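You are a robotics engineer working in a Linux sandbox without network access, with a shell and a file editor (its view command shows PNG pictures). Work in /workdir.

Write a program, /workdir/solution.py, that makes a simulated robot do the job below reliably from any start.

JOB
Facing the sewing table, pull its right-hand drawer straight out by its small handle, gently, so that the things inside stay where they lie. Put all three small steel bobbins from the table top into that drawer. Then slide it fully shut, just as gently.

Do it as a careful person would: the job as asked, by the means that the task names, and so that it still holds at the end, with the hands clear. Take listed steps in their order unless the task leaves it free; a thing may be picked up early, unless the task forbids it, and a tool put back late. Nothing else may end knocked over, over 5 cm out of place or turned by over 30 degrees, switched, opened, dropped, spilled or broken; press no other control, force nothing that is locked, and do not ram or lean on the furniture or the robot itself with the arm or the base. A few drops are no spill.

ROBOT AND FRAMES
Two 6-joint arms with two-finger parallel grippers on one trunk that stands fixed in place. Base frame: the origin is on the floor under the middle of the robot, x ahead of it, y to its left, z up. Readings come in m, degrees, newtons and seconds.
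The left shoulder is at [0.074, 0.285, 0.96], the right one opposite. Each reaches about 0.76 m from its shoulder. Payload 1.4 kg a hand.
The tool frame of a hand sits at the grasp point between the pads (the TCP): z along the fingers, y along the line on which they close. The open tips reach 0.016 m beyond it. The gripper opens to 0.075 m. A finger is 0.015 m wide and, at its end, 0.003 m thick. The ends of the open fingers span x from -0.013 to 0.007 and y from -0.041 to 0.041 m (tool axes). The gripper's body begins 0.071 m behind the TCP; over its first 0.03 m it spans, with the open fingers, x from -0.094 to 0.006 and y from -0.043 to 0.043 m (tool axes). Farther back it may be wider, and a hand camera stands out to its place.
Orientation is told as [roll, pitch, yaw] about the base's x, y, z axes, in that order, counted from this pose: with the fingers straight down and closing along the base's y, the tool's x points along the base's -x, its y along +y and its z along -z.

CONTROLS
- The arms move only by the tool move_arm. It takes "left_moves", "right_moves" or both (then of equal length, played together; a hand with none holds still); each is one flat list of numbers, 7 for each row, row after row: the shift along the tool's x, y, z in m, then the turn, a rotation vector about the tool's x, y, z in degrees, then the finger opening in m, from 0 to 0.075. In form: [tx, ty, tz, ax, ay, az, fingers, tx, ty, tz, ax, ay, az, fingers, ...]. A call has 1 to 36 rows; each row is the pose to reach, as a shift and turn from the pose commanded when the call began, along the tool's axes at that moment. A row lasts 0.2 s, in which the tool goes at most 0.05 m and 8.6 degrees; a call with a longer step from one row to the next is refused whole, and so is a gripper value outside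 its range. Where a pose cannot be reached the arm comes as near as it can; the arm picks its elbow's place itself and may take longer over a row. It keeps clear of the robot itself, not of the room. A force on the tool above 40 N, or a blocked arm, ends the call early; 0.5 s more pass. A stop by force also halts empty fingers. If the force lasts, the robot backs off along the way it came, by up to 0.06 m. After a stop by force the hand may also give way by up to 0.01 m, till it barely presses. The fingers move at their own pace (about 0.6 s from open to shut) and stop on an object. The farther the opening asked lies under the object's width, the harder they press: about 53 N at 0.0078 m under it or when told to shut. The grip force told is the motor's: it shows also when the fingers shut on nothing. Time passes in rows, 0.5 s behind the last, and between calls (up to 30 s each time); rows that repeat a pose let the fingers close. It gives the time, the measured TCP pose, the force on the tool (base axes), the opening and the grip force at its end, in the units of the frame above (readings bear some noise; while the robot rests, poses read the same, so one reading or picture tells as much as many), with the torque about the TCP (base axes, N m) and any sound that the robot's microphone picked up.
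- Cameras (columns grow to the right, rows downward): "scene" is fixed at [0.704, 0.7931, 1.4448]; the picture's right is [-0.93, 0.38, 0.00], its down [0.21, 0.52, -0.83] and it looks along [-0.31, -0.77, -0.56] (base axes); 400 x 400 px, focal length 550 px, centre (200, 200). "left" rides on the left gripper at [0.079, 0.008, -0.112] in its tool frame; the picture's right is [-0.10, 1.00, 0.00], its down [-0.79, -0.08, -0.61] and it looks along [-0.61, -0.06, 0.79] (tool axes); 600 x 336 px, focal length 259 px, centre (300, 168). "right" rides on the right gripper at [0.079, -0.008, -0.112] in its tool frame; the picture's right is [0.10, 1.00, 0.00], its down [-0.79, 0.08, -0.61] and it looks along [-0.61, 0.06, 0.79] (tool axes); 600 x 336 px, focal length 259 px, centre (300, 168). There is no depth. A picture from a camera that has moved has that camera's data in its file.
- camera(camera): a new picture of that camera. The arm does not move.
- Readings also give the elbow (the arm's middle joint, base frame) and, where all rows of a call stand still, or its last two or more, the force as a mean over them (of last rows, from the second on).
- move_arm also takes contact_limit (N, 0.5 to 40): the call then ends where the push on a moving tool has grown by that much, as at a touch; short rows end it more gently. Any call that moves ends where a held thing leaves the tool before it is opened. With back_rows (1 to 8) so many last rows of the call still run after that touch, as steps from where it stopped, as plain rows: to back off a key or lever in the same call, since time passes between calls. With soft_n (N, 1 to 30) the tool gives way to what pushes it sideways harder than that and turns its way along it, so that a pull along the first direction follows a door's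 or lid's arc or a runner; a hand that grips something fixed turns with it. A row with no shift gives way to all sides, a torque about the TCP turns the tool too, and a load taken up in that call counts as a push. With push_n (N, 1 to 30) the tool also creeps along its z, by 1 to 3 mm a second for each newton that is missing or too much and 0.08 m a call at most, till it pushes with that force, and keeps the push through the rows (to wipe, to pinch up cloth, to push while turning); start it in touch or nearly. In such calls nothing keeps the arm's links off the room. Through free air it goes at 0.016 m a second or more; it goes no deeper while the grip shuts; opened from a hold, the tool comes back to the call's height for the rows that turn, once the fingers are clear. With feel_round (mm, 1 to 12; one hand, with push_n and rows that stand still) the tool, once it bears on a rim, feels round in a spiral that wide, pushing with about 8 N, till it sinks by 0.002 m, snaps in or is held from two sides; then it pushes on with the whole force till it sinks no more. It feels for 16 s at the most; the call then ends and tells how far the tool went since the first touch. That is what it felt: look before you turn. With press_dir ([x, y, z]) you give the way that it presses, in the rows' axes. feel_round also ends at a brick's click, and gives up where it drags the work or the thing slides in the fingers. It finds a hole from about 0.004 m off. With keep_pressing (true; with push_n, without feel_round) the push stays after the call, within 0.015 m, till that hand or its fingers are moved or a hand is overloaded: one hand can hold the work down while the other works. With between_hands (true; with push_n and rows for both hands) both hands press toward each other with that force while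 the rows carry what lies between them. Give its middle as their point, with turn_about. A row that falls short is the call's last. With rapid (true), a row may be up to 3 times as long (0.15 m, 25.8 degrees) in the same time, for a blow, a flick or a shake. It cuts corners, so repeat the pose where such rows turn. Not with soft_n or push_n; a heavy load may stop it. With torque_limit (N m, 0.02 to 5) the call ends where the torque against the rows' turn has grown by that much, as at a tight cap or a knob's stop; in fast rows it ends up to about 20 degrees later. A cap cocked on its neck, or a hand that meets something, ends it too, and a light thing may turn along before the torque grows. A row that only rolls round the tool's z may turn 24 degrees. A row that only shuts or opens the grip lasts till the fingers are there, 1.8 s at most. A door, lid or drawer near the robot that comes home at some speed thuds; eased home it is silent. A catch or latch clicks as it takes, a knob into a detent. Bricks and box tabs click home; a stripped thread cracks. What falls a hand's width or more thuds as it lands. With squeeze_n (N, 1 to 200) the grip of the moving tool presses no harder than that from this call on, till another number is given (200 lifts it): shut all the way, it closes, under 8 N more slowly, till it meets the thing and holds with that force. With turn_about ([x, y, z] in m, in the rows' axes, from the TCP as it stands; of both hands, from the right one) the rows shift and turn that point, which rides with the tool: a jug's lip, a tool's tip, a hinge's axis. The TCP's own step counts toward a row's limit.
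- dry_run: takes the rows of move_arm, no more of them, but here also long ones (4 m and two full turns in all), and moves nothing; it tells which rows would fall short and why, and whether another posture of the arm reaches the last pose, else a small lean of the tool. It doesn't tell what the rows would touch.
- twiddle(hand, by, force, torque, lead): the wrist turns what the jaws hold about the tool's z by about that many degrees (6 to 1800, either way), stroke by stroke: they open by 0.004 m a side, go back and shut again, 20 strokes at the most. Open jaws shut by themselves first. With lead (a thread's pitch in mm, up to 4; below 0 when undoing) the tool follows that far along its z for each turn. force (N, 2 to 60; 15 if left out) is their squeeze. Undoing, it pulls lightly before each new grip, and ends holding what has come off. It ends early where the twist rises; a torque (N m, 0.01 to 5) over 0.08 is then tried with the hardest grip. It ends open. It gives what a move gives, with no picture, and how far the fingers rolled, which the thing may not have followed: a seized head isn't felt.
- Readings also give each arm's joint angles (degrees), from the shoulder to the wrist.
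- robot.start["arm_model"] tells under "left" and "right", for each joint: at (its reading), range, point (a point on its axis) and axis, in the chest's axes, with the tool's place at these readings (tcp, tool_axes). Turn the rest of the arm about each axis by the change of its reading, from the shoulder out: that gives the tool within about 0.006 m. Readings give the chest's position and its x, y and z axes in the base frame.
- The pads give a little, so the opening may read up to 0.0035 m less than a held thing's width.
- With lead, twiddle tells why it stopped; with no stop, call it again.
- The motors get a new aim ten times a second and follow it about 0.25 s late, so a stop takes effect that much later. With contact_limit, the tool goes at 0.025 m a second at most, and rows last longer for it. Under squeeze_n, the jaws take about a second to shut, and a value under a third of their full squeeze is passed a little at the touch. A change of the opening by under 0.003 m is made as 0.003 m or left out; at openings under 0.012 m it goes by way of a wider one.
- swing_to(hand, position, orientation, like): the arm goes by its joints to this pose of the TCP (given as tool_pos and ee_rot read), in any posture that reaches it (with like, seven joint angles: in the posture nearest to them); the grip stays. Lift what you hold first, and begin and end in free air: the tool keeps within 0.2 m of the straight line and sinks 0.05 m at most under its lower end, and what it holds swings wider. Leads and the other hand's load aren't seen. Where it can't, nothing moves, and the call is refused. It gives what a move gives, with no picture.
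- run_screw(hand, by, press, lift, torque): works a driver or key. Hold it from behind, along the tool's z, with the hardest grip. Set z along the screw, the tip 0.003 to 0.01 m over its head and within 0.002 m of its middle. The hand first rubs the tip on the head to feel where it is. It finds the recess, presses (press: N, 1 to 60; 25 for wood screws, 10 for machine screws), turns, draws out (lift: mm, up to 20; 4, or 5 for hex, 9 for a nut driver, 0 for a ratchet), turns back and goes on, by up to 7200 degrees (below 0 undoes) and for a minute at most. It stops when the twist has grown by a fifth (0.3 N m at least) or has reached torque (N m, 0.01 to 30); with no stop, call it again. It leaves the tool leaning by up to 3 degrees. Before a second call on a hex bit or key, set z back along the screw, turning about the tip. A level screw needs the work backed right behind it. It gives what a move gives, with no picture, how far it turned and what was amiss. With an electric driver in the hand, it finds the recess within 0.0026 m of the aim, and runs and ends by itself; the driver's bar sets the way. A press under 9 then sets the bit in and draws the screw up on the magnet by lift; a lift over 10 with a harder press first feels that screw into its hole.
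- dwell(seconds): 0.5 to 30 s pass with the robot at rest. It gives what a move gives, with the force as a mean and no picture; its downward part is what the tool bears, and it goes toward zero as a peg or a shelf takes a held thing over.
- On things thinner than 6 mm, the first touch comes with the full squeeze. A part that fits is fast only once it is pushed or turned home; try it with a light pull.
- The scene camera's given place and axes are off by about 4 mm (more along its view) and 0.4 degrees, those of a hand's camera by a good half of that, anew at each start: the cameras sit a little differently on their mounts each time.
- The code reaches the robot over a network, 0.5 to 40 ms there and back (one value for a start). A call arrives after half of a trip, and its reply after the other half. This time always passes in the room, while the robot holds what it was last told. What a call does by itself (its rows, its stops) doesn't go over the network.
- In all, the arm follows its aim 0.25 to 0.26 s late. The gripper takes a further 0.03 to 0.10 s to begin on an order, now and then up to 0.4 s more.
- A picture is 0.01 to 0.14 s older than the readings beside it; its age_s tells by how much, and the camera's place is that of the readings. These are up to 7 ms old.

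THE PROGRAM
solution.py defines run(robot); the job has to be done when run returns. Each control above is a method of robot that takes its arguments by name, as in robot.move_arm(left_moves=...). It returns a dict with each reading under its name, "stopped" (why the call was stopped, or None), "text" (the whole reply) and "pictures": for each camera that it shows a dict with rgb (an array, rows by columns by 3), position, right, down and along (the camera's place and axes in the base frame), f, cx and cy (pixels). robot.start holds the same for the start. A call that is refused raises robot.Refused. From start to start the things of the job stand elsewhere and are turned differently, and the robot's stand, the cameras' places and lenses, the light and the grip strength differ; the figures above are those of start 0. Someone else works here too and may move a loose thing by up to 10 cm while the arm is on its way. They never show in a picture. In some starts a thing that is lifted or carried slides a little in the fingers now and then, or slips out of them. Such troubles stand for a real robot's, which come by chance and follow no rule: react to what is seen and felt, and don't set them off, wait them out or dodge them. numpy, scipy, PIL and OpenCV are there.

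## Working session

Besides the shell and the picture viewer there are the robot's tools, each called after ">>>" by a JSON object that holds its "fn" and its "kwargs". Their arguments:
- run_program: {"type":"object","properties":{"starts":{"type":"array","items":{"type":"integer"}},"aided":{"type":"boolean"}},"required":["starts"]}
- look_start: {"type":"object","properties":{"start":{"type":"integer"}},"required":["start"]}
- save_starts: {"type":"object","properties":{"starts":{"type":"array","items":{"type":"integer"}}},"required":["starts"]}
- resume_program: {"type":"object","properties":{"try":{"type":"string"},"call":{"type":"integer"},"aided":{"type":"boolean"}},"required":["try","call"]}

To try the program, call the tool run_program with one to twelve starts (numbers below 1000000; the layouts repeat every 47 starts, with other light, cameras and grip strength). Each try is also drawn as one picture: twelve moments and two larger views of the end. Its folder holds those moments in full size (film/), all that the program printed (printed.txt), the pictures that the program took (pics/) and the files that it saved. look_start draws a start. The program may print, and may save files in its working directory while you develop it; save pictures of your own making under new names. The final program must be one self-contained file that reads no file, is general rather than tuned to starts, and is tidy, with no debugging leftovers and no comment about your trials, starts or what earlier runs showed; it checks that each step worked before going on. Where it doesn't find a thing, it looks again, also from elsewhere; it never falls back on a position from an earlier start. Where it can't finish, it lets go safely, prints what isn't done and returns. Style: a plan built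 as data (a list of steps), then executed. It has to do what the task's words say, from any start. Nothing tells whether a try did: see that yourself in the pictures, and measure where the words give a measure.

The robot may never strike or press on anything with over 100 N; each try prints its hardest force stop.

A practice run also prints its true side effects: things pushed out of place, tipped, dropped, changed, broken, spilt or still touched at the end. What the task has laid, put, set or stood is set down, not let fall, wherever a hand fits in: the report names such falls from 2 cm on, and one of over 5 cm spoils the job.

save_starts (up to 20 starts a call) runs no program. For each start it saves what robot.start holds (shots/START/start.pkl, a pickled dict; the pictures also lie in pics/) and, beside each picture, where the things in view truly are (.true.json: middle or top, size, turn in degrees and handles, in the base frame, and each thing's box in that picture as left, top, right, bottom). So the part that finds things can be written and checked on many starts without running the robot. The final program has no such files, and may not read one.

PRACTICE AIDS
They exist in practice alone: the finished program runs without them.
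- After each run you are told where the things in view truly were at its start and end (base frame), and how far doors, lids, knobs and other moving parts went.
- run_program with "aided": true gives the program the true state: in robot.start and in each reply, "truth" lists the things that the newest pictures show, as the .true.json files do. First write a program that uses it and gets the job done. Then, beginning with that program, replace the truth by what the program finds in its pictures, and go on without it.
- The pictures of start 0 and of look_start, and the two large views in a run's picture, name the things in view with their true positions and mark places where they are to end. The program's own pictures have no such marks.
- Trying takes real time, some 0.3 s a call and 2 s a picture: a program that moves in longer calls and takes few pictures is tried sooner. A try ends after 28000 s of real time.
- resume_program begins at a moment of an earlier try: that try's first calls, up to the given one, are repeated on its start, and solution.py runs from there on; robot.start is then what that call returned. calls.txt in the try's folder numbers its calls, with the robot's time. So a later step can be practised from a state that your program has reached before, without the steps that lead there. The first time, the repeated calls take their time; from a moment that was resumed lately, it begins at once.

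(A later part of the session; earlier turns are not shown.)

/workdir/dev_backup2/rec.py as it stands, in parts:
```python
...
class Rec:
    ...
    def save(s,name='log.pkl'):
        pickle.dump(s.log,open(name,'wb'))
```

```bash
cd /workdir; ls runs | tail -15; ls runs/038_start451; cat runs/038_start451/printed.txt; cat runs/038_start451/calls.txt | head -120; cmp solution.py dev/final_v3.py
```

```text
035_start442
036_start434
036_start441
036_start442
037_start441
037_start442
038_start444
038_start445
038_start446
038_start447
038_start448
038_start449
038_start450
038_start451
038_start452
calls.txt
film
film.png
pics
printed.txt
solution.py
While trying to put bobbin 2 of 3 in: the right arm was stopped (stopped in row 11 (right hand): the held thing left the tool; the commanded pose is now the measured one).
All steps are done.
1 2.6 s move_arm
2 2.6 s camera
3 5.5 s move_arm
4 5.6 s camera
5 8.1 s move_arm
6 8.2 s camera
7 11.1 s move_arm
8 11.2 s camera
9 11.8 s camera
10 44.5 s move_arm
11 44.6 s camera
12 47.0 s move_arm
13 47.0 s camera
14 49.5 s move_arm
15 50.8 s move_arm
16 52.1 s move_arm
17 53.3 s move_arm
18 54.8 s move_arm
19 57.0 s move_arm
20 59.1 s move_arm
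21 61.5 s move_arm
22 64.4 s move_arm
23 69.8 s move_arm
24 72.5 s move_arm
25 74.2 s move_arm
26 75.4 s move_arm
27 77.3 s move_arm
28 77.4 s camera
29 82.1 s move_arm
30 84.3 s move_arm
31 84.3 s camera
32 87.5 s move_arm
33 87.5 s camera
34 91.0 s move_arm
35 91.0 s camera
36 95.5 s move_arm
37 95.5 s camera
38 99.5 s move_arm
39 99.5 s camera
40 102.7 s move_arm
41 104.2 s move_arm
42 104.2 s camera
43 106.8 s move_arm
44 106.8 s camera
45 109.3 s move_arm
46 110.4 s move_arm
47 112.2 s move_arm
48 115.4 s move_arm
49 118.8 s move_arm
50 120.7 s move_arm
51 121.8 s move_arm
52 124.2 s move_arm
53 126.5 s move_arm
54 128.1 s move_arm
55 128.1 s camera
56 130.8 s move_arm
57 132.8 s move_arm
58 132.8 s camera
59 135.2 s move_arm
60 135.2 s camera
61 137.6 s move_arm
62 138.8 s move_arm
63 140.5 s move_arm
64 142.9 s move_arm
65 145.5 s move_arm
66 146.8 s move_arm
67 148.0 s move_arm
68 150.3 s move_arm
69 150.4 s camera
70 154.8 s move_arm
71 154.9 s camera
72 158.5 s move_arm
73 158.5 s camera
74 162.3 s move_arm
75 162.3 s camera
76 166.8 s move_arm
77 166.8 s camera
78 170.8 s move_arm
79 170.8 s camera
80 173.6 s move_arm
81 176.1 s move_arm
82 176.1 s camera
83 178.5 s move_arm
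84 178.6 s camera
85 181.0 s move_arm
86 182.5 s move_arm
87 184.1 s move_arm
88 185.4 s move_arm
89 186.6 s move_arm
90 188.3 s move_arm
91 190.7 s move_arm
92 194.1 s move_arm
93 196.2 s move_arm
94 197.4 s move_arm
95 199.7 s move_arm
96 202.1 s move_arm
97 203.6 s move_arm
98 203.7 s camera
99 208.0 s move_arm
100 208.0 s camera
101 211.7 s move_arm
102 211.7 s camera
103 215.6 s move_arm
104 215.6 s camera
105 220.1 s move_arm
106 220.1 s camera
107 224.2 s move_arm
108 224.2 s camera
109 227.9 s move_arm
110 227.9 s camera
111 231.9 s move_arm
112 231.9 s camera
113 236.6 s move_arm
114 236.6 s camera
115 240.1 s move_arm
116 240.1 s camera
117 243.9 s move_arm
118 243.9 s camera
119 247.2 s move_arm
120 251.6 s move_arm
```

```bash
cd /workdir; cat dev/p5.py
```

```text
# ---------------------------------------------------------------- the job

class Job:
    """What the robot knows of the job, and the actions that the plan is made of."""

    # Places high above any furniture: x, y, z in the base frame, heading and dip.  The last is the arm's rest.
    LOOKOUTS = {"left": [(0.38, 0.12, 1.0, -30, 62), (0.36, 0.32, 1.02, -35, 60)],
                "right": [(0.38, -0.10, 1.03, -5, 75), (0.36, -0.30, 1.06, 5, 75)]}
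    # Points of the table top to look at for bobbins, with the camera's distance.
    SEARCH = [(0.16, -0.2, 0.36), (0.27, -0.17, 0.3), (0.12, -0.02, 0.33), (0.38, -0.27, 0.36), (0.06, -0.27, 0.27)]

    def __init__(self, robot):
        self.robot = robot
        chains = {side: Chain(robot.start, side) for side in ("left", "right")}
        self.estimate = Estimate(robot.start, chains)
        self.arms = {side: Arm(robot, side, self.estimate) for side in chains}
        self.picker = self.arms["right"]
        self.outlooks, self.on_top, self.stowed, self.cushion = [], [], [], Cushion()
        self.table_found = self.home_felt = False
        self.at_handle = self.held = None
        self.friction = 0

    # ------------------------------------------------------------ looking

    @property
    def opened(self):
        return self.estimate["drawer"][0]

    def things(self, without=None):
        """Boxes round the loose things on the table top."""
        return self.cushion.boxes + [bobbin_box(centre) for centre in self.on_top if centre is not without]

    def obstacles(self):
        return furniture(self.opened) + handle_boxes(self.opened) + self.things()

    def look(self, arm):
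        picture = arm.photograph()
        self.estimate.see_table(picture)
        self.cushion.see(picture, *self.estimate.camera(picture))
        return picture

    def go(self, arm, position, tool, **options):
        arm.travel(arm.solve(position, tool)[0], self.obstacles(), **options)

    def rest(self, arm):
        if not arm.at_rest():
            arm.travel(arm.home, self.obstacles(), WIDE)

    def find_table(self):
        """Looks out with both hands and the scene camera; each further time from other places."""
        again = len(self.outlooks) // 5
        for side, arm in self.arms.items():
            for x, y, z, heading, dip in self.LOOKOUTS[side]:
                tool = aim(heading - 12 * again, dip + 4 * again)
                arm.home = arm.chain.solve(np.array([x, y, z + 0.02 * again]), tool)[0]
                arm.follow(np.linspace(arm.angles, arm.home, 20), 0.18, WIDE)
                self.outlooks.append(arm.photograph())
                self.estimate.see_fingers(self.outlooks[-1])
        self.outlooks.append(Picture(self.robot.camera(camera="scene")["pictures"]["scene"]))
        self.table_found = self.estimate.locate_table(self.outlooks)
        if self.table_found:
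            self.outlooks.clear()

    def take_stock(self, picture, any_way_up=False):
        """Notes which bobbins a picture shows on the table and in the drawer."""
        eye, axes = self.estimate.camera(picture)
        top = Overview(picture, eye, axes, np.array([TOP[0], [0.5, 0.2, TOP_Z]]), [MACHINE] + self.cushion.boxes)
        floor = np.array([INSIDE[0] - self.opened * U, [0.1, INSIDE[1, 1], INSIDE[0, 2]]])
        drawer = Overview(picture, eye, axes, floor, furniture(self.opened))
        self.on_top, self.stowed = top.revise(self.on_top, any_way_up), drawer.revise(self.stowed, any_way_up)

    def view(self, point, distance, any_way_up=False):
        """Looks at a point with the picking hand."""
        pose = plan_view(self.picker, np.array(point), distance, self.obstacles())
        if pose:
            self.go(self.picker, *pose, opening=WIDE)
            self.take_stock(self.look(self.picker), any_way_up)

    def find_bobbins(self):
        """Looks round until all three are accounted for; the second round takes any that lies on its side."""
        for any_way_up in (False, True):
            for u, v, distance in self.SEARCH:
                if len(self.on_top) + len(self.stowed) >= 3 and self.on_top:
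                    return
                self.view((u, v, TOP_Z), distance, any_way_up)
            if self.on_top:
                return
            for v in (-0.14, 0.08):
                self.view((-0.06, v, INSIDE[0, 2]), 0.35, any_way_up)
            if len(self.stowed) >= 3:
                return

    # ------------------------------------------------------------ the drawer

    def take_handle(self, goal):
        """Grips the handle with the arm that best leads the drawer to this opening.  Returns the tool axes."""
        holds = [(*plan, arm) for arm in self.arms.values() for plan in [plan_handle(arm, self.opened, goal)] if plan]
        if not holds:
            raise Setback("neither arm reaches the handle")
        _, position, tool, arm = max(holds, key=lambda hold: hold[0])
        for other in self.arms.values():
            if other is not arm:
                self.rest(other)
        self.go(arm, position - self.opened * U - 0.06 * tool[:, 2] + 0.02 * Z, tool, opening=WIDE)
        self.look(arm)
        arm.slide(position - self.opened * U - 0.03 * tool[:, 2], tool, opening=HANDLE_OPENING)
        self.look(arm)
        self.at_handle = arm
        arm.settle(position - self.opened * U, tool, 0.003)
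        arm.grip(0)
        self.check_handle()
        arm.relax()
        return tool

    def check_handle(self):
        if not 0.006 < self.at_handle.read("grip_width") < 0.016:
            raise Setback("the handle is not in the fingers")

    def leave_handle(self):
        arm, self.at_handle = self.at_handle, None
        arm.relax()
        arm.grip(HANDLE_OPENING)
        position, tool = arm.pose()
        arm.slide(position - 0.06 * tool[:, 2])
        self.look(arm)

    def nudge_drawer(self, distance, tool, force, speed):
        """Leads the handle so far into the table with this force.  The soft arm trails its command,
        so this returns how far the handle fell short, and the force that this has added."""
        arm = self.at_handle
        before = arm.pose()[0]
        try:
            arm.bear(distance * U, tool, force * U, speed, RUNNER)
        finally:
            went = (arm.pose()[0] - before) @ U
            self.estimate.shift("drawer", -went, 0.03 * abs(went))
        self.check_handle()
        return distance - went, (distance - went) / arm.give(arm.angles, U, RUNNER)[1]

    def slide_drawer(self, goal, tool):
        """Slides the drawer slowly to this opening, and returns the force that it took."""
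        way, force, stretch = np.sign(self.opened - goal), 0, 0.005
        for _ in range(40):
            left = way * (self.opened - goal)
            if left < 0.004:
                return force
            step = min(stretch, left)
            short, added = self.nudge_drawer(way * step, tool, way * force, np.clip(step, 0.01, 0.04))
            self.friction = force = np.clip(force + np.clip(way * added, -5, 5), 0, STRONGEST)
            stretch = 2.5 * stretch if way * short < 0.5 * step else 0.01
        raise Setback("the drawer does not slide")

    def move_drawer(self, goal):
        self.slide_drawer(goal, self.take_handle(goal))
        self.leave_handle()

    def slide_in(self):
        self.move_drawer(AJAR)
        self.inspect_drawer()

    def feel_for_home(self, tool, force):
        """Eases the drawer on, 2 N at a time.  Returns whether it came to stand while the push grew."""
        pushes = []
        for _ in range(60):
            gained = 2 + self.nudge_drawer(1e-5, tool, force + 2, 0.003)[1]
            force = np.clip(force + gained, 0, STRONGEST + 6)
            push = np.linalg.norm(self.at_handle.read("contact_force"))
            if gained < 1 and (pushes or force > self.friction - 5):
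                self.friction = force
                pushes.append(push)
            grown = max(force - self.friction, push - np.median(pushes or [push]) - 2)
            if gained >= 1 and (grown > (4.5 if self.opened < 0.005 else 16) or push > STRONGEST):
                return True
        return False

    def ease_home(self):
        """Slides the drawer nearly shut, eases it on until it is felt to stand, and looks whether it is shut."""
        tool = self.take_handle(min(0, self.opened))
        try:
            self.home_felt = self.feel_for_home(tool, self.slide_drawer(min(0.01, self.opened), tool))
        except Stopped:
            self.home_felt = True
        self.leave_handle()
        self.inspect_drawer()

    def inspect_drawer(self):
        """Looks along the table's front, where a drawer that is not quite shut stands out from the leg."""
        self.rest(self.arms["left"])
        expected = [max(self.opened, 0)]
        for headings in ((50, 60), (30, 40), (70, 80)):
            self.estimate.reset("drawer", expected, [0.01])
            pose = plan_view(self.picker, np.array([0.03, -0.2, 0.67]), 0.3, self.obstacles(), headings, 50)
            if pose:
                self.go(self.picker, *pose, opening=WIDE)
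                self.look(self.picker)
            if self.opened > -0.004 and self.estimate.spread("drawer") < 0.003:
                return
        self.estimate.reset("drawer", expected, [0.01])

    # ------------------------------------------------------------ the bobbins

    def forget(self, bobbin):
        self.on_top = [centre for centre in self.on_top if centre is not bobbin]

    def sight(self, expected):
        """Measures the bobbin that was expected here.  Returns its entry in the list, or None if it is not there."""
        picture = self.look(self.picker)
        if self.estimate.see_bobbin(picture, expected):
            self.on_top.append(self.estimate.bobbin())
        else:
            self.take_stock(picture)
        self.forget(expected)
        distance, k = nearest(expected, self.on_top)
        return self.on_top[k] if distance < 0.007 else None

    def close_in(self, bobbin, position, tool, opening):
        """Comes down to a pose by a bobbin, which is measured twice on the way.
        Returns its entry in the list, or None if it lies elsewhere."""
        offset = position - bobbin
        self.picker.grip(opening)
        self.go(self.picker, position + 0.06 * way_out(tool), tool, margin=0.02)
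        bobbin = self.sight(bobbin)
        if bobbin is None:
            return None
        self.picker.slide(bobbin + offset + 0.022 * way_out(tool), tool)
        return self.sight(bobbin)

    def draw_nearer(self, bobbin):
        """Draws a bobbin that cannot be gripped where it lies toward the arm, under the shut fingertips."""
        arm = self.picker
        plans = (plan_drag(arm, bobbin, self.opened, self.things(bobbin), beyond) for beyond in (0.01, 0.004, -0.003))
        plan = next(filter(None, plans), None)
        if plan is None:
            raise Setback("a bobbin lies out of reach")
        position, tool, shift = plan
        offset = position - bobbin
        bobbin = self.close_in(bobbin, position, tool, 0)
        if bobbin is None:
            return
        arm.settle(bobbin + offset + 0.005 * Z, tool)
        self.forget(bobbin)
        arm.bear(-0.005 * Z, tool, -DRAG_PRESS * Z, 0.02)
        arm.bear(shift, tool, -DRAG_PRESS * Z, 0.03)
        arm.relax()
        arm.slide(arm.pose()[0] + 0.05 * way_out(tool), speed=0.05)
        self.view(bobbin + shift / 2, 0.3)

    def pick(self):
        """Lifts the nearest bobbin."""
        arm = self.picker
        self.rest(self.arms["left"])
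        for _ in range(5):
            self.find_bobbins()
            if not self.on_top:
                return
            bobbin = min(self.on_top, key=arm.distance)
            pinch = plan_pinch(arm, bobbin, self.opened, self.things(bobbin))
            if pinch is None:
                self.draw_nearer(bobbin)
                continue
            _, position, tool = pinch
            offset = position - bobbin
            bobbin = self.close_in(bobbin, position, tool, BOBBIN_OPENING)
            if bobbin is not None:
                break
        else:
            raise Setback("the hand does not get to a bobbin")
        arm.settle(bobbin + offset, tool, 0.0015)
        arm.grip(0)
        position, tool = arm.pose()
        self.held = Held((bobbin - position) @ tool * [1, 0, 1], position, tool)
        self.check_bobbin()
        self.forget(bobbin)
        arm.slide(position + 0.026 * Z, speed=0.05)
        self.check_bobbin()

    def has_bobbin(self):
        return self.held is not None and 0.009 < self.picker.read("grip_width") < 0.033

    def check_bobbin(self):
        if not self.has_bobbin():
            raise Setback("the bobbin is not in the fingers")

    def set_down(self, position, tool):
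        """Lowers the held bobbin, lets go of it and lifts the hand.  Returns where the bobbin stands."""
        arm = self.picker
        arm.slide(position, tool, 0.03)
        arm.settle(position, tool, 0.004)
        self.check_bobbin()
        centre = arm.pose()[0] + tool @ self.held.place
        self.held = None
        arm.grip(arm.read("grip_width") + 0.012)
        arm.slide(position + 0.05 * Z, tool, 0.05)
        return centre

    def stow_bobbin(self):
        """Carries a bobbin low over the table and the drawer, and stands it on the drawer's floor."""
        arm = self.picker
        if self.held is None:
            self.pick()
        if self.held is None:
            return
        position, tool = plan_set_down(arm, self.held, self.opened, self.stowed)
        edge = np.array([0.04, np.clip(position[1], -0.18, -0.12), self.held.position[2] + 0.026])
        for goal in (edge, position + 0.025 * Z):
            self.go(arm, goal, tool if arm.solve(goal, tool)[1] else self.held.tool, speed=0.12, margin=0.012)
            self.check_bobbin()
        self.stowed.append(self.set_down(position, tool))
        arm.slide(position + 0.13 * Z, tool)
        self.view(self.stowed[-1], 0.3)

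    # ------------------------------------------------------------ setbacks and the end

    def regroup(self):
        """Frees the hands after a setback.  A bobbin that is still held stays in the fingers."""
        if self.at_handle:
            return self.leave_handle()
        arm = self.picker
        arm.relax()
        if self.table_found and not self.has_bobbin():
            self.held = None
            arm.grip(max(BOBBIN_OPENING, arm.read("grip_width")))
            position, tool = arm.pose()
            if position[2] < TOP_Z + 0.1:
                self.go(arm, position + 0.08 * way_out(tool), tool, speed=0.08)
            self.take_stock(self.look(arm))

    def put_back(self):
        """Stands a bobbin that could not be stowed where it was taken from."""
        if self.has_bobbin():
            _, position, tool = self.held
            self.go(self.picker, position + 0.026 * Z, tool, speed=0.1, margin=0.012)
            self.on_top.append(self.set_down(position, tool))

    def withdraw(self):
        for arm in self.arms.values():
            self.rest(arm)


Held = namedtuple("Held", "place position tool")
Step = namedtuple("Step", "task act done tries vital")


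def make_plan(job):
    def stowed(count):
        return lambda: len(job.stowed) >= count and len(job.on_top) <= 3 - count

    return [
        Step("find the sewing table", job.find_table, lambda: job.table_found, 3, True),
        Step("pull the drawer out", lambda: job.move_drawer(PULL), lambda: job.opened > PULL - 0.03, 4, True),
        *(Step(f"put bobbin {count} of 3 in", job.stow_bobbin, stowed(count), 7, False) for count in (1, 2, 3)),
        Step("get the fingers free", job.put_back, lambda: not job.has_bobbin(), 2, False),
        Step("slide the drawer in", job.slide_in, lambda: job.opened < AJAR + 0.03, 3, False),
        Step("ease the drawer fully shut", job.ease_home, lambda: job.home_felt and job.opened < 0.004, 4, False),
        Step("take the hands clear", job.withdraw, lambda: all(arm.at_rest() for arm in job.arms.values()), 3, False),
    ]


def attempt(job, task, act):
    try:
        act()
        return True
    except (Setback, job.robot.Refused, np.linalg.LinAlgError) as trouble:
        print(f"While trying to {task}: {trouble}.")
        return False


def carry_out(job, step):
    for _ in range(step.tries):
        if not step.done() and not attempt(job, step.task, step.act):
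            attempt(job, "free the hands", job.regroup)
    return step.done()


def run(robot):
    job = Job(robot)
    plan, undone = make_plan(job), []
    for number, step in enumerate(plan):
        if not carry_out(job, step):
            undone += plan[number:-1] if step.vital else [step]
            if step.vital:
                carry_out(job, plan[-1])
                break
    print("Not done: " + "; ".join(step.task for step in undone) + "." if undone else "All steps are done.")
```

```bash
cd /workdir; sed -n 120,200p runs/038_start451/calls.txt; ls runs/038_start451/pics runs/038_start451/film; cat dev/p3.py
```

```text
120 251.6 s move_arm
121 251.6 s camera
122 254.0 s move_arm
123 254.0 s camera
124 256.2 s move_arm
125 259.6 s move_arm
126 264.5 s move_arm
127 266.3 s move_arm
128 268.6 s move_arm
129 272.8 s move_arm
130 272.8 s camera
131 277.0 s move_arm
132 277.1 s camera
133 280.5 s move_arm
134 280.6 s camera
135 284.4 s move_arm
136 284.4 s camera
137 288.9 s move_arm
138 288.9 s camera
139 292.9 s move_arm
140 292.9 s camera
141 296.7 s move_arm
142 296.7 s camera
143 300.6 s move_arm
144 300.7 s camera
145 305.3 s move_arm
146 305.4 s camera
147 308.8 s move_arm
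148 308.9 s camera
149 312.7 s move_arm
150 312.7 s camera
151 317.1 s move_arm
152 317.1 s camera
153 321.1 s move_arm
154 321.1 s camera
155 324.8 s move_arm
156 324.8 s camera
157 328.7 s move_arm
158 328.7 s camera
159 333.6 s move_arm
160 337.6 s move_arm
161 337.6 s camera
162 340.1 s move_arm
163 340.1 s camera
164 342.5 s move_arm
165 343.8 s move_arm
166 345.2 s move_arm
167 347.1 s move_arm
168 349.5 s move_arm
169 351.6 s move_arm
170 354.0 s move_arm
171 356.1 s move_arm
172 358.9 s move_arm
173 363.6 s move_arm
174 365.4 s move_arm
175 366.5 s move_arm
176 368.4 s move_arm
177 368.5 s camera
178 373.5 s move_arm
179 376.2 s move_arm
180 376.3 s camera
181 379.7 s move_arm
182 384.5 s move_arm
183 384.5 s camera
184 386.8 s move_arm
185 386.9 s camera
186 389.1 s move_arm
187 390.5 s move_arm
188 391.8 s move_arm
189 393.4 s move_arm
190 394.5 s move_arm
191 396.0 s move_arm
192 398.2 s move_arm
193 400.3 s move_arm
194 402.3 s move_arm
195 404.4 s move_arm
196 406.6 s move_arm
197 408.1 s move_arm
198 409.7 s move_arm
199 411.2 s move_arm
200 412.8 s move_arm
runs/038_start451/film:
00_0s.png
01_45s.png
02_64s.png
03_87s.png
04_109s.png
05_139s.png
06_167s.png
07_208s.png
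08_247s.png
09_313s.png
10_373s.png
11_452s.png

runs/038_start451/pics:
000_left.json
000_left.png
000_right.json
000_right.png
000_scene.json
000_scene.png
002_left.json
002_left.png
005_left.json
005_left.png
007_right.json
007_right.png
010_right.json
010_right.png
011_scene.json
011_scene.png
014_left.json
014_left.png
016_left.json
016_left.png
036_left.json
036_left.png
040_right.json
040_right.png
043_right.json
043_right.png
045_right.json
045_right.png
048_right.json
048_right.png
050_right.json
050_right.png
054_right.json
054_right.png
056_right.json
056_right.png
070_right.json
070_right.png
074_right.json
074_right.png
076_right.json
076_right.png
087_right.json
087_right.png
090_right.json
090_right.png
092_right.json
092_right.png
094_right.json
094_right.png
097_right.json
097_right.png
099_right.json
099_right.png
103_right.json
103_right.png
105_right.json
105_right.png
121_right.json
121_right.png
124_right.json
124_right.png
126_right.json
126_right.png
128_right.json
128_right.png
131_right.json
131_right.png
133_right.json
133_right.png
135_right.json
135_right.png
138_right.json
138_right.png
140_right.json
140_right.png
142_right.json
142_right.png
144_right.json
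144_right.png
148_right.json
148_right.png
150_right.json
150_right.png
158_right.json
158_right.png
160_right.json
160_right.png
163_right.json
163_right.png
165_right.json
165_right.png
167_right.json
167_right.png
169_right.json
169_right.png
172_right.json
172_right.png
174_right.json
174_right.png
176_right.json
176_right.png
178_right.json
178_right.png
181_right.json
181_right.png
183_right.json
183_right.png
185_right.json
185_right.png
187_right.json
187_right.png
189_right.json
189_right.png
193_left.json
193_left.png
195_left.json
195_left.png
210_left.json
210_left.png
214_right.json
214_right.png
217_left.json
217_left.png
219_left.json
219_left.png
255_left.json
255_left.png
258_right.json
258_right.png

# ---------------------------------------------------------------- clearance

def hand_balls(opening):
    """Balls (x, y, z, radius in the tool frame) that cover the fingers and the rest of a hand."""
    fingers = []
    for z in (0.0135, 0.008, 0.0, -0.01, -0.022, -0.035, -0.048, -0.06):
        edge, thick = (np.interp(-z, -FINGER[:, 0], FINGER[:, k]) for k in (1, 2))
        for side in (-1, 1):
            middle, radius = side * (opening + thick) / 2, thick / 2
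            fingers += [(x, middle, z, radius) for x in np.linspace(edge + radius, FINGER_BACK - radius, 3)]
    body = [(x, y, -0.084, 0.013) for x in (-0.081, -0.056, -0.031, -0.006) for y in (-0.047, -0.024, 0, 0.024, 0.047)]
    body += [(-0.044, 0, z, 0.034) for z in (-0.11, -0.14)]
    body += [(x, 0, -0.121, 0.012) for x in (0.0, 0.025, 0.05)]
    body += [(0.086, y, -0.121, 0.016) for y in (-0.008, 0.008)]
    return np.array(fingers), np.array(body)


def furniture(opened):
    """Boxes that the arms keep clear of, with the drawer pulled out so far."""
    (near, right, floor), (far, left, rim) = INSIDE
    drawer = [[FRONT[0], [near, *FRONT[1, 1:]]], [[near, right, FRONT[0, 2]], [far, left, floor]],
              [[near, right - WALL, floor], [far, right, rim]], [[near, left, floor], [far, left + WALL, rim]]]
    return [TOP, FRAME, LEG, LEFT_FRONT, MACHINE, WHEEL, BENCH + [0 * Z, 0.03 * Z], *(np.array(drawer) - opened * U)]


def bobbin_box(centre):
    half = np.array([0.014, 0.014, BOBBIN_HEIGHT / 2])
    return np.array([centre - half, centre + half])


def handle_boxes(opened):
    bar = np.array([[-BAR_RADIUS, -0.055, -BAR_RADIUS], [BAR_RADIUS, 0.055, BAR_RADIUS]])
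    post = np.array([[0, -0.005, -0.005], [0.034, 0.005, 0.005]])
    return [box + HANDLE - opened * U for box in (bar, post + 0.05 * V, post - 0.05 * V)]


# ---------------------------------------------------------------- moving

class Arm:
    """Moves one arm by true poses in the table's frame."""

    STIFFNESS = np.array([80, 80, 80, 12, 10, 12])

    def __init__(self, robot, side, estimate):
        self.robot, self.side, self.estimate, self.chain = robot, side, estimate, estimate.chains[side]
        self.reply, self.opening = robot.start, WIDE
        self.command = self.home = self.angles

    def read(self, name):
        return self.reply[f"{self.side}_{name}"]

    @property
    def angles(self):
        return self.chain.angles(self.read("joint angles"))

    def at_rest(self):
        return np.abs(self.angles - self.home).max() < 0.1

    def pose(self, q=None):
        return self.estimate.tool(self.side, self.angles if q is None else q)

    def distance(self, point):
        """How far a point lies from the shoulder."""
        origin, axes = self.estimate.table()
        return np.linalg.norm(origin + axes @ point - self.chain.base)

    def solve(self, position, tool):
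        """Motor angles for true poses, and whether the arm reaches them."""
        origin, axes = self.estimate.table()
        q, spare = self.chain.solve(origin + position @ axes.T, axes @ tool)
        q = q - self.estimate.joint_error(self.side)
        bend = np.degrees(q[..., 2] + np.pi / 2 - self.chain.KINK)
        return q, (spare > 0.0005) & (bend > 8) & (self.chain.room(q) > 3)

    def spare(self, q):
        """How much reach is left over at these motor angles."""
        return self.chain.solve(*self.chain.pose(q))[1]

    def gaps(self, q, opening, boxes, fingers_avoid=None):
        """How far the fingers, and how far the rest of the arm, stay from the boxes and the trunk."""
        origin, axes = self.estimate.table()
        elbow, end, wrist, _, tcp, tool = self.chain.links(q + self.estimate.joint_error(self.side))
        fingers, hand = hand_balls(opening)
        tips, rest = (tcp[..., None, :] + balls[:, :3] @ np.swapaxes(tool, -1, -2) for balls in (fingers, hand))
        rest = np.concatenate([rest, np.stack([wrist, end, (end + elbow) / 2, elbow], -2)], -2)
        radii = np.append(hand[:, 3], [0.055, 0.05, 0.045, 0.05])

        def gap(centres, radii, boxes):
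            return np.min([box_distance(centres, box) - radii for box in boxes], (0, -1))

        return (gap((tips - origin) @ axes, fingers[:, 3], fingers_avoid or boxes),
                np.minimum(gap((rest - origin) @ axes, radii, boxes), gap(rest, radii, TRUNK)))

    def play(self, commands, opening=None):
        """Sends motor angles, one set a row."""
        self.opening = self.opening if opening is None else min(opening, WIDE)
        for first in range(0, len(commands), 36):
            part = np.array(commands[first:first + 36])
            (tcp, tool), (places, tools) = self.chain.pose(self.command), self.chain.pose(part)
            turns = Rotation.from_matrix(tool.T @ tools).as_rotvec(degrees=True)
            rows = np.column_stack([(places - tcp) @ tool, turns, np.full(len(part), self.opening)])
            self.reply = self.robot.move_arm(**{self.side + "_moves": rows.ravel().tolist()})
            short = re.search(r"as far as the arm can: row (\d+)", self.reply["text"])
            if self.reply["stopped"]:
                self.command = self.angles
                raise Stopped(f"the {self.side} arm was stopped ({self.reply['stopped']})")
            if short:
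                self.command = [self.command, *part][int(short[1]) - 1]
                raise Setback(f"the {self.side} arm does not reach a pose")
            self.command = part[-1]

    def lag(self, q):
        """How far friction lets the joints trail their commands; the shoulder's grows with the arm's reach."""
        reach = np.linalg.norm((self.chain.links(q)[2] - self.chain.base)[..., :2], axis=-1, keepdims=True)
        return np.radians([0.24, 0.15, 0.35, 0.33, 0.3, 0.3] + reach * [0, 1.45, 0, 0, 0, 0])

    def leads(self, path):
        """What the commands along a path must lead by to make up for the joints' friction.
        A joint that trails by more than expected keeps that lead for a while."""
        lead, leads = self.command - self.angles, []
        for step, lag in zip(np.diff([self.angles, *path], axis=0), self.lag(path)):
            fading = 0.04 * np.abs(step)
            lead = np.clip(lead + 8 * step, np.minimum(-lag, lead + fading), np.maximum(lag, lead - fading))
            leads.append(lead)
        return np.array(leads)

    def pace(self, path, speed):
        """Rows along a dense path of motor angles, starting and ending softly (speed in m/s)."""
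        places, tools = self.chain.pose(path)
        turns = Rotation.from_matrix(np.swapaxes(tools[:-1], 1, 2) @ tools[1:]).magnitude()
        steps = np.maximum(np.linalg.norm(np.diff(places, axis=0), axis=1), 0.33 * turns)
        way = np.concatenate([[0], np.cumsum(steps + 1e-9)])
        count = int(np.ceil(way[-1] / (0.2 * speed))) + 3
        rate = np.minimum(np.minimum(np.arange(count) + 1, count - np.arange(count)), 4)
        done = way[-1] * np.cumsum(rate) / rate.sum()
        return np.transpose([np.interp(done, way, joint) for joint in path.T])

    def follow(self, path, speed, opening=None):
        """Follows a path through free air, where the command cannot be far from the joints."""
        most = 2 * self.lag(self.angles) + 0.005
        self.command = self.angles + np.clip(self.command - self.angles, -most, most)
        rows = self.pace(path, speed)
        self.play(rows + self.leads(rows), opening)

    def line(self, position, tool=None):
        """Motor angles along the straight line to a true pose."""
        start, axes = self.pose()
        share = np.linspace(0, 1, 30)[:, None]
        turn = Rotation.from_matrix(axes.T @ (axes if tool is None else tool)).as_rotvec()
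        return self.solve(start + share * (position - start), axes @ Rotation.from_rotvec(share * turn).as_matrix())[0]

    def slide(self, position, tool=None, speed=0.08, opening=None):
        self.follow(self.line(position, tool), speed, opening)

    def settle(self, position, tool, tolerance=0.002):
        """Slides to a true pose, and again while friction leaves the hand beside it."""
        for speed in (0.05, 0.02, 0.02, 0.02):
            if np.linalg.norm(self.pose()[0] - position) > tolerance:
                self.slide(position, tool, speed)

    def travel(self, goal, boxes, opening=None, speed=0.18, margin=0.03):
        """Goes to these motor angles by the shortest way that keeps clear of the boxes."""
        widest = max(self.read("grip_width"), opening or 0)

        def detours(q):
            place, tool = self.pose(q)
            shifts = [0.05 * Z, 0.12 * Z, -0.06 * tool[:, 2], 0.1 * Z - 0.08 * tool[:, 2], 0.2 * Z - 0.1 * tool[:, 2]]
            vias, reached = self.solve(place + shifts, tool)
            return [[]] + [[via] for via in vias[reached]]

        ways = [[self.angles, *first, *middle, *last, goal] for middle in ([], [self.home])
                for first in detours(self.angles) for last in detours(goal)]
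        ways.sort(key=lambda way: np.linalg.norm(np.diff(way, axis=0), axis=1).sum() + 0.02 * len(way))
        best, top = None, -0.015
        for way in ways:
            path = np.vstack([np.linspace(a, b, 20) for a, b in zip(way, way[1:])])
            gaps = np.minimum(*self.gaps(path, widest, boxes))
            places = self.chain.pose(path)[0]
            from_ends = np.linalg.norm(places - places[[0, -1], None], axis=-1)
            wanted = np.minimum(margin, (gaps[[0, -1], None] + 0.2 * from_ends).min(0) - 0.002)
            if (gaps - wanted).min() > top:
                best, top = path, (gaps - wanted).min()
            if top >= 0:
                break
        if best is None:
            raise Setback(f"the {self.side} arm has no clear way")
        self.follow(best, speed, opening)

    def give(self, q, direction, guide):
        """How far the joints give to a newton along a direction, and how far the TCP does.
        The stiffer a guide (m/N) holds the TCP to its line, the more it spares the soft wrist."""
        q = np.asarray(q)[..., None, :]
        levers = (self.pose(q + 1e-5 * np.eye(6))[0] - self.pose(q)[0]) / 1e-5
        turns = levers / self.STIFFNESS[:, None]
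        force = np.linalg.inv(np.swapaxes(levers, -1, -2) @ turns + guide * np.eye(3)) @ direction
        turns = (turns @ force[..., None])[..., 0] / (force @ direction)[..., None]
        return turns, (turns * (levers @ direction)).sum(-1)

    def bear(self, shift, tool, force, speed, guide=1.0):
        """Moves the hand by a shift, with these tool axes, while it bears on something with a force."""
        share = np.linspace(0, 1, 60)[:, None]
        places = self.pose()[0] + share * shift
        path = self.solve(places, tool)[0]
        lag = self.lag(path)
        commands = path + np.clip(10 * (self.solve(places + 0.002 * unit(shift), tool)[0] - path), -lag, lag)
        if force.any():
            commands += np.linalg.norm(force) * self.give(path, unit(force), guide)[0]
        fade = np.clip(1 - share * max(1, np.linalg.norm(shift) / 0.01), 0, 1)
        self.play(self.pace(commands + fade * (self.command - commands[0]), speed))

    def relax(self):
        """Takes the load off the hand."""
        self.play(self.pace(np.linspace(self.command, self.angles, 10), 0.06))

    def grip(self, opening):
        self.play([self.command] * 2, opening)

    def photograph(self):
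        picture = self.robot.camera(camera=self.side)["pictures"][self.side]
        return Picture(picture, self.side, self.angles, self.read("grip_width"))
```

View /workdir/runs/038_start451/film.png

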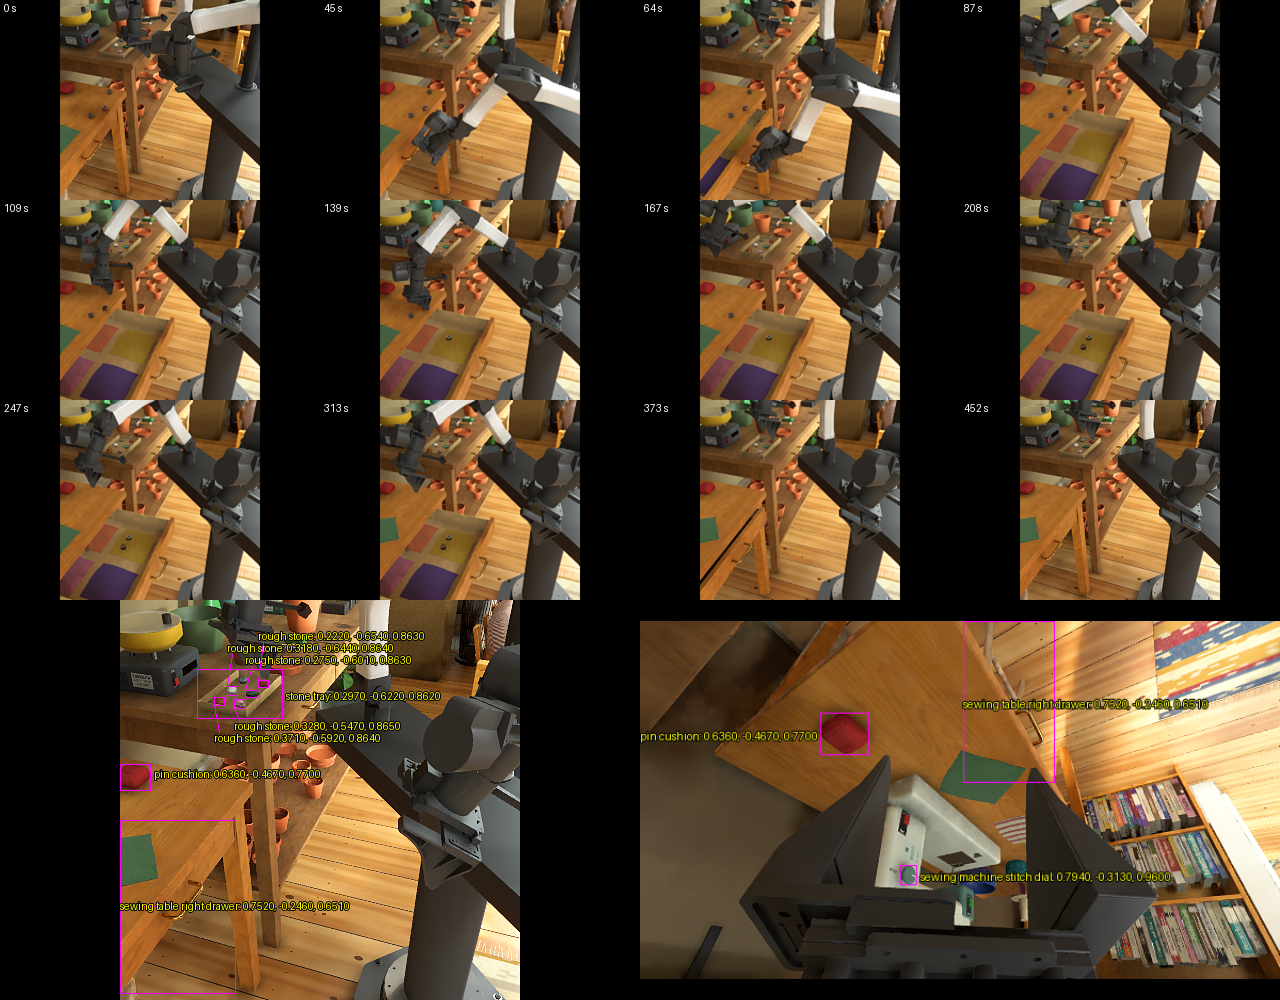

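```bash
cd /workdir; cat dev/p4.py
```

```text
# ---------------------------------------------------------------- choosing poses

def enough(value, plenty):
    """Up to 1 as a margin grows to plenty; falls off steeply once the margin is gone."""
    share = value / plenty
    return np.where(share < 0, 3 * share, np.minimum(share, 1))


def best_of(arm, stops, tool, merit, opening, boxes, least, fingers_avoid=None):
    """Picks among candidates, each a tool orientation with a few TCP places (stops) to be reached
    while the fingers and the rest of the arm keep their least gaps to the boxes.
    Returns the best one's index (or None) and score."""
    q, reached = arm.solve(np.array(stops), tool)
    usable = np.flatnonzero(reached.all(0))
    q = q[:, usable]
    ease = enough(arm.spare(q).min(0), 0.015) + enough(arm.chain.room(q).min(0), 12)
    ease += merit[usable] - 0.05 * (q[0, :, 4:] ** 2).sum(1)
    best, top = None, -np.inf
    for part in np.array_split(np.argsort(-ease), len(ease) // 150 + 1):
        if not len(part) or ease[part[0]] + 2 < top:
            break
        spare = np.min(arm.gaps(q[:, part], opening, boxes, fingers_avoid), 1) - np.array(least)[:, None]
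        score = np.where(spare.min(0) < 0, -np.inf, ease[part] + enough(spare, 0.012).sum(0))
        if score.max() > top:
            best, top = usable[part[score.argmax()]], score.max()
    return best, top


def plan_view(arm, point, distance, boxes, headings=range(-60, 121, 10), best_dip=85):
    """A pose from which the hand's camera sees a point well, from about this distance."""
    place, axes = arm.estimate.mount(arm.side)
    heading, dip, share = grid(headings, np.arange(45, 91, 9), [0.85, 1, 1.2])
    tool = aim(heading, dip)
    ray = unit(axes @ [0, -0.3, 1])
    position = point - tool @ place - distance * share[:, None] * (tool @ ray)
    k, _ = best_of(arm, [position], tool, -((dip - best_dip) / 50) ** 2 - np.abs(share - 1), WIDE, boxes, (0.04, 0.04))
    return None if k is None else (position[k], tool[k])


def plan_handle(arm, start, goal):
    """The score, TCP (with the drawer shut) and tool axes for a hold on the handle that leads the drawer
    from one opening to another.  Pushing takes spare reach, since the hand gives under the load."""
    least, most = sorted([max(start, 0), goal])
    heading, dip, flip, along = grid(np.arange(-30, 61, 5), np.arange(0, 51, 5), [-1, 1], [-0.02, 0, 0.02])
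    ahead = aim(heading, dip)[..., 2]
    across = flip[:, None] * unit(np.cross(ahead, V))
    tool = np.stack([np.cross(across, ahead), across, ahead], -1)
    position = HANDLE + along[:, None] * V - tool @ [-0.003, 0, 0.002]
    inner, outer = position - least * U, position - most * U
    stops = [inner + 0.005 * U, (inner + outer) / 2, outer - 0.05 * U, outer - 0.06 * ahead]
    merit = -0.2 * (heading / 45) ** 2 - 0.1 * ((dip - 25) / 25) ** 2 - 5 * np.abs(along)
    if goal <= start:
        merit += enough(arm.spare(arm.solve(inner, tool)[0]), 0.035)
    boxes = furniture(least) + handle_boxes(least)[1:]
    k, score = best_of(arm, stops, tool, merit, HANDLE_OPENING, boxes, (0.001, 0.012))
    if k is None:
        return None
    softness = arm.give(arm.solve(stops[1][k], tool[k])[0], U, 1.0)[1]
    return score - 100 * softness, position[k], tool[k]


def tip_depth(tool):
    """How far the fingers reach below the TCP."""
    tips = hand_balls(BOBBIN_OPENING)[0]
    return -(tool[..., 2, :] @ tips[:, :3].T - tips[:, 3]).min(-1)


def pinch_place(centre, tool):
    """The TCP at which the pads hold a bobbin with the tips just off the table."""
    position = centre - tool @ [-0.002, 0, 0.0012]
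    position[..., 2] = TOP_Z + 0.003 + tip_depth(tool)
    return position


def way_out(tool):
    """The direction in which a hand leaves a bobbin."""
    return unit(Z - tool[..., 2])


def plan_pinch(arm, centre, opened, things):
    """The score, TCP and tool axes for picking up a bobbin, or None if it lies too far or too tight."""
    heading, dip = grid(np.arange(-45, 136, 7.5), np.arange(42, 91, 3))
    tool = aim(heading, dip)
    position = pinch_place(centre, tool)
    stops = [position, position + 0.025 * way_out(tool), position + 0.07 * way_out(tool), position + 0.025 * Z]
    merit = -0.3 * ((dip - 80) / 30) ** 2
    boxes = furniture(opened) + things
    k, score = best_of(arm, stops, tool, merit, BOBBIN_OPENING, boxes, (0.001, 0.009), things + [MACHINE])
    return None if k is None else (score, position[k], tool[k])


def plan_set_down(arm, held, opened, stowed):
    """TCP and tool axes that stand the held bobbin on the drawer's floor."""
    front, grip_dip = INSIDE[0, 0] - opened, np.degrees(np.arcsin(-held.tool[2, 2]))
    u, v, heading, dip = grid(np.arange(front + 0.045, -0.05, 0.02), np.arange(-0.2, 0.03, 0.02),
                              np.arange(30, 136, 15), np.arange(55, 91, 7))
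    tool, tilt = aim(heading, dip), np.radians(np.abs(dip - grip_dip))
    height = BOBBIN_HEIGHT / 2 * np.cos(tilt) + BOBBIN_RADIUS * np.sin(tilt)
    centre = np.column_stack([u, v, INSIDE[0, 2] + height + 0.004])
    position = centre - tool @ held.place
    position[:, 2] = np.maximum(position[:, 2], INSIDE[0, 2] + 0.003 + tip_depth(tool))
    apart = np.min([np.linalg.norm(centre - other, axis=1) for other in stowed] + [np.ones(len(u))], 0)
    merit = enough(apart - 0.035, 0.02) + enough(v - INSIDE[0, 1] - 0.03, 0.04)
    merit -= (tilt / 0.7) ** 2 + 0.5 * np.hypot(u, v + 0.14)
    boxes = furniture(opened) + [bobbin_box(other) for other in stowed]
    walls = [box for box in boxes if box[1, 2] > INSIDE[0, 2]]
    stops = [position + up * Z for up in (0, 0.04, 0.08, 0.13)]
    k, _ = best_of(arm, stops, tool, merit, BOBBIN_OPENING, boxes, (0.008, 0.01), walls)
    if k is None:
        raise Setback("there is no place within reach in the drawer")
    return position[k], tool[k]


def plan_drag(arm, centre, opened, things, beyond):
    """TCP, tool axes and shift for drawing a bobbin to where it can be gripped, under shut fingertips
    that reach so far beyond its middle.  None if they do not get there."""
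    heading, dip, roll = grid(np.arange(0, 91, 5), np.arange(22, 70, 3), np.arange(-80, 81, 20))
    tool, tips = aim(heading, dip, roll), hand_balls(0)[0][:6]
    heights = tool[:, 2] @ tips[:, :3].T - tips[:, 3]
    low = np.exp((heights.min(1, keepdims=True) - heights) / 0.0007)
    contact = np.einsum("nij,nj->ni", tool, low @ tips[:, :3] / low.sum(1, keepdims=True))
    over = centre + beyond * spin(2, np.radians(heading))[..., 0] - contact
    over[:, 2] = TOP_Z + BOBBIN_HEIGHT - heights.min(1)

    plans = []
    for way, length in zip(*grid(np.arange(150, 301, 15), [0.045, 0.075, 0.11])):
        shift = length * spin(2, np.radians(way))[:, 0]
        track = centre + np.linspace(0.15, 1, 9)[:, None] * shift
        free = min(box_distance(track, box).min() for box in things + [MACHINE]) - BOBBIN_RADIUS
        if free < 0.002 or box_distance(track[-1, :2], TOP[:, :2]) > -0.035:
            continue
        position = over - 0.003 * unit(shift)
        stops = [position, position + 0.05 * way_out(tool), position + shift / 2, position + shift]
        merit = dip / 100 - 0.1 * (roll / 60) ** 2 - 1.5 * np.cos(np.radians(way - heading))
        k, score = best_of(arm, stops, tool, merit, 0, furniture(opened) + things, (-0.004, 0.003), things + [MACHINE])
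        if k is not None:
            pinch = plan_pinch(arm, centre + 0.85 * shift, opened, things)
            gain = arm.distance(centre) - arm.distance(centre + shift)
            score += enough(free, 0.015) + (pinch[0] - 2 * length if pinch else 10 * gain)
            plans.append((score, position[k], tool[k], shift))
    return max(plans, key=lambda plan: plan[0])[1:] if plans else None
```

```bash
cd /workdir; cat > solution.py <<'EOF'
def run(robot):
    s = robot.start
    print(s["text"])
EOF
python3 -c "
from PIL import Image
ims=[Image.open(f'runs/038_start451/pics/{n}_right.png') for n in ('074','076','087','090')]
W=Image.new('RGB',(1200,672))
for k,i in enumerate(ims): W.paste(i,(600*(k%2),336*(k//2)))
W.save('/tmp/m451.png')"
```

```text
(no output)
```

>>> {"fn": "resume_program", "kwargs": {"try": "038_start451", "call": 64, "aided": true}}

```text
start 451: the program ran to its end; ended at 143 s after 0 calls; force stops 0; side effects: bobbin is still touched; picture: runs/039_start451/film.png
truly, at the start (base frame, m): sewing table right drawer middle [0.752, -0.246, 0.651], slid to 0.0 (shut 0.0, open 0.34); bobbin middle [0.579, -0.223, 0.757], turned 39.0 degrees; bobbin middle [0.511, -0.245, 0.757], turned 64.0 degrees; bobbin middle [0.454, -0.363, 0.757], turned -138.0 degrees; rough stone middle [0.328, -0.547, 0.865], turned 116.0 degrees; rough stone middle [0.371, -0.592, 0.864], turned -103.0 degrees; rough stone middle [0.275, -0.601, 0.863], turned 160.0 degrees; stone tray middle [0.297, -0.622, 0.862], turned -135.0 degrees; rough stone middle [0.318, -0.644, 0.864], turned 169.0 degrees
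truly, at the end (base frame, m): sewing table right drawer middle [0.545, -0.04, 0.651], slid to 0.2916 (shut 0.0, open 0.34); bobbin middle [0.579, -0.223, 0.757], turned 39.0 degrees; sewing table right drawer inside top [0.584, -0.078, 0.636], turned -135.0 degrees; bobbin middle [0.548, -0.216, 0.782], turned 87.0 degrees; bobbin middle [0.448, -0.14, 0.645], turned -97.0 degrees; orange cloth square middle [0.577, -0.23, 0.637], its own corners [[0.584, -0.113, 0.637], [0.462, -0.227, 0.637], [0.568, -0.343, 0.637], [0.69, -0.229, 0.637]], 100% lying open; green patch middle [0.743, -0.153, 0.751], its own corners [[0.747, -0.045, 0.751], [0.639, -0.146, 0.751], [0.738, -0.256, 0.751], [0.845, -0.154, 0.751]], 100% lying open; yellow cloth square middle [0.443, -0.096, 0.637], its own corners [[0.45, 0.022, 0.637], [0.328, -0.093, 0.637], [0.434, -0.209, 0.637], [0.556, -0.095, 0.637]], 100% lying open; pin cushion middle [0.636, -0.467, 0.77]; sewing machine power switch middle [0.781, -0.336, 0.844], slid to -0.0 (shut 0.0, open 0.012); pink cloth square middle [0.733, -0.075, 0.637], its own corners [[0.74, 0.043, 0.637], [0.618, -0.072, 0.637], [0.724, -0.188, 0.637], [0.846, -0.074, 0.637]], 100% lying open; purple cloth square middle [0.598, 0.059, 0.637], its own corners [[0.606, 0.177, 0.637], [0.484, 0.063, 0.637], [0.59, -0.054, 0.637], [0.712, 0.061, 0.637]], 100% lying open; rough stone middle [0.328, -0.547, 0.865], turned 116.0 degrees; sewing machine middle [0.955, -0.255, 0.922], turned -135.0 degrees; rough stone middle [0.371, -0.592, 0.864], turned -103.0 degrees
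truly, parts that move: sewing table right drawer slides from 0 (shut) to 340 (open) mm: 0 at the start, 0 to 291.6 on the way, 291.6 at the end; sewing machine power switch slides from 0 (shut) to 12 (open) mm: -0 at the start, -0 to -0 on the way, -0 at the end; sewing machine hand wheel turns from 0 (shut) to 360 (open) degrees: -0 at the start, -0 to -0 on the way, -0 at the end; stone tumbler power switch slides from 0 (shut) to 12 (open) mm: -0 at the start, -0 to -0 on the way, -0 at the end
time: 142.9
left_tool_pos: [0.3598, 0.322, 1.0223]
left_ee_rot: [-0.2, -30.4, -34.8]
left_contact_force: [0.7, 0.1, -0.9]
left_ft_torque: [0.05, -0.05, 0.05]
left_grip_width: 0.0752
left_gripper_force: 0.0
left_joint angles: [-10.5, -6.8, 0.0, 102.8, 61.8, 68.8, -41.1]
left_elbow: [0.049, 0.298, 1.2219]
right_tool_pos: [0.5425, -0.2185, 0.7959]
right_ee_rot: [1.9, -5.0, 27.4]
right_contact_force: [-14.4, -2.7, -0.8]
right_ft_torque: [-0.04, -0.06, -0.01]
right_grip_width: 0.0288
right_gripper_force: 56.1
right_joint angles: [10.0, 66.8, 0.0, 42.7, 66.3, 86.7, -17.4]
right_elbow: [0.3189, -0.2538, 1.064]
right joints allow a turn about the tool's z of: [140.0, -100.0]
chest position: [0.0, -0.0, 0.9601]
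chest axes: [[1.0, 0.0, 0.0], [0.0, 1.0, 0.0], [0.0, 0.0, 1.0]]
```

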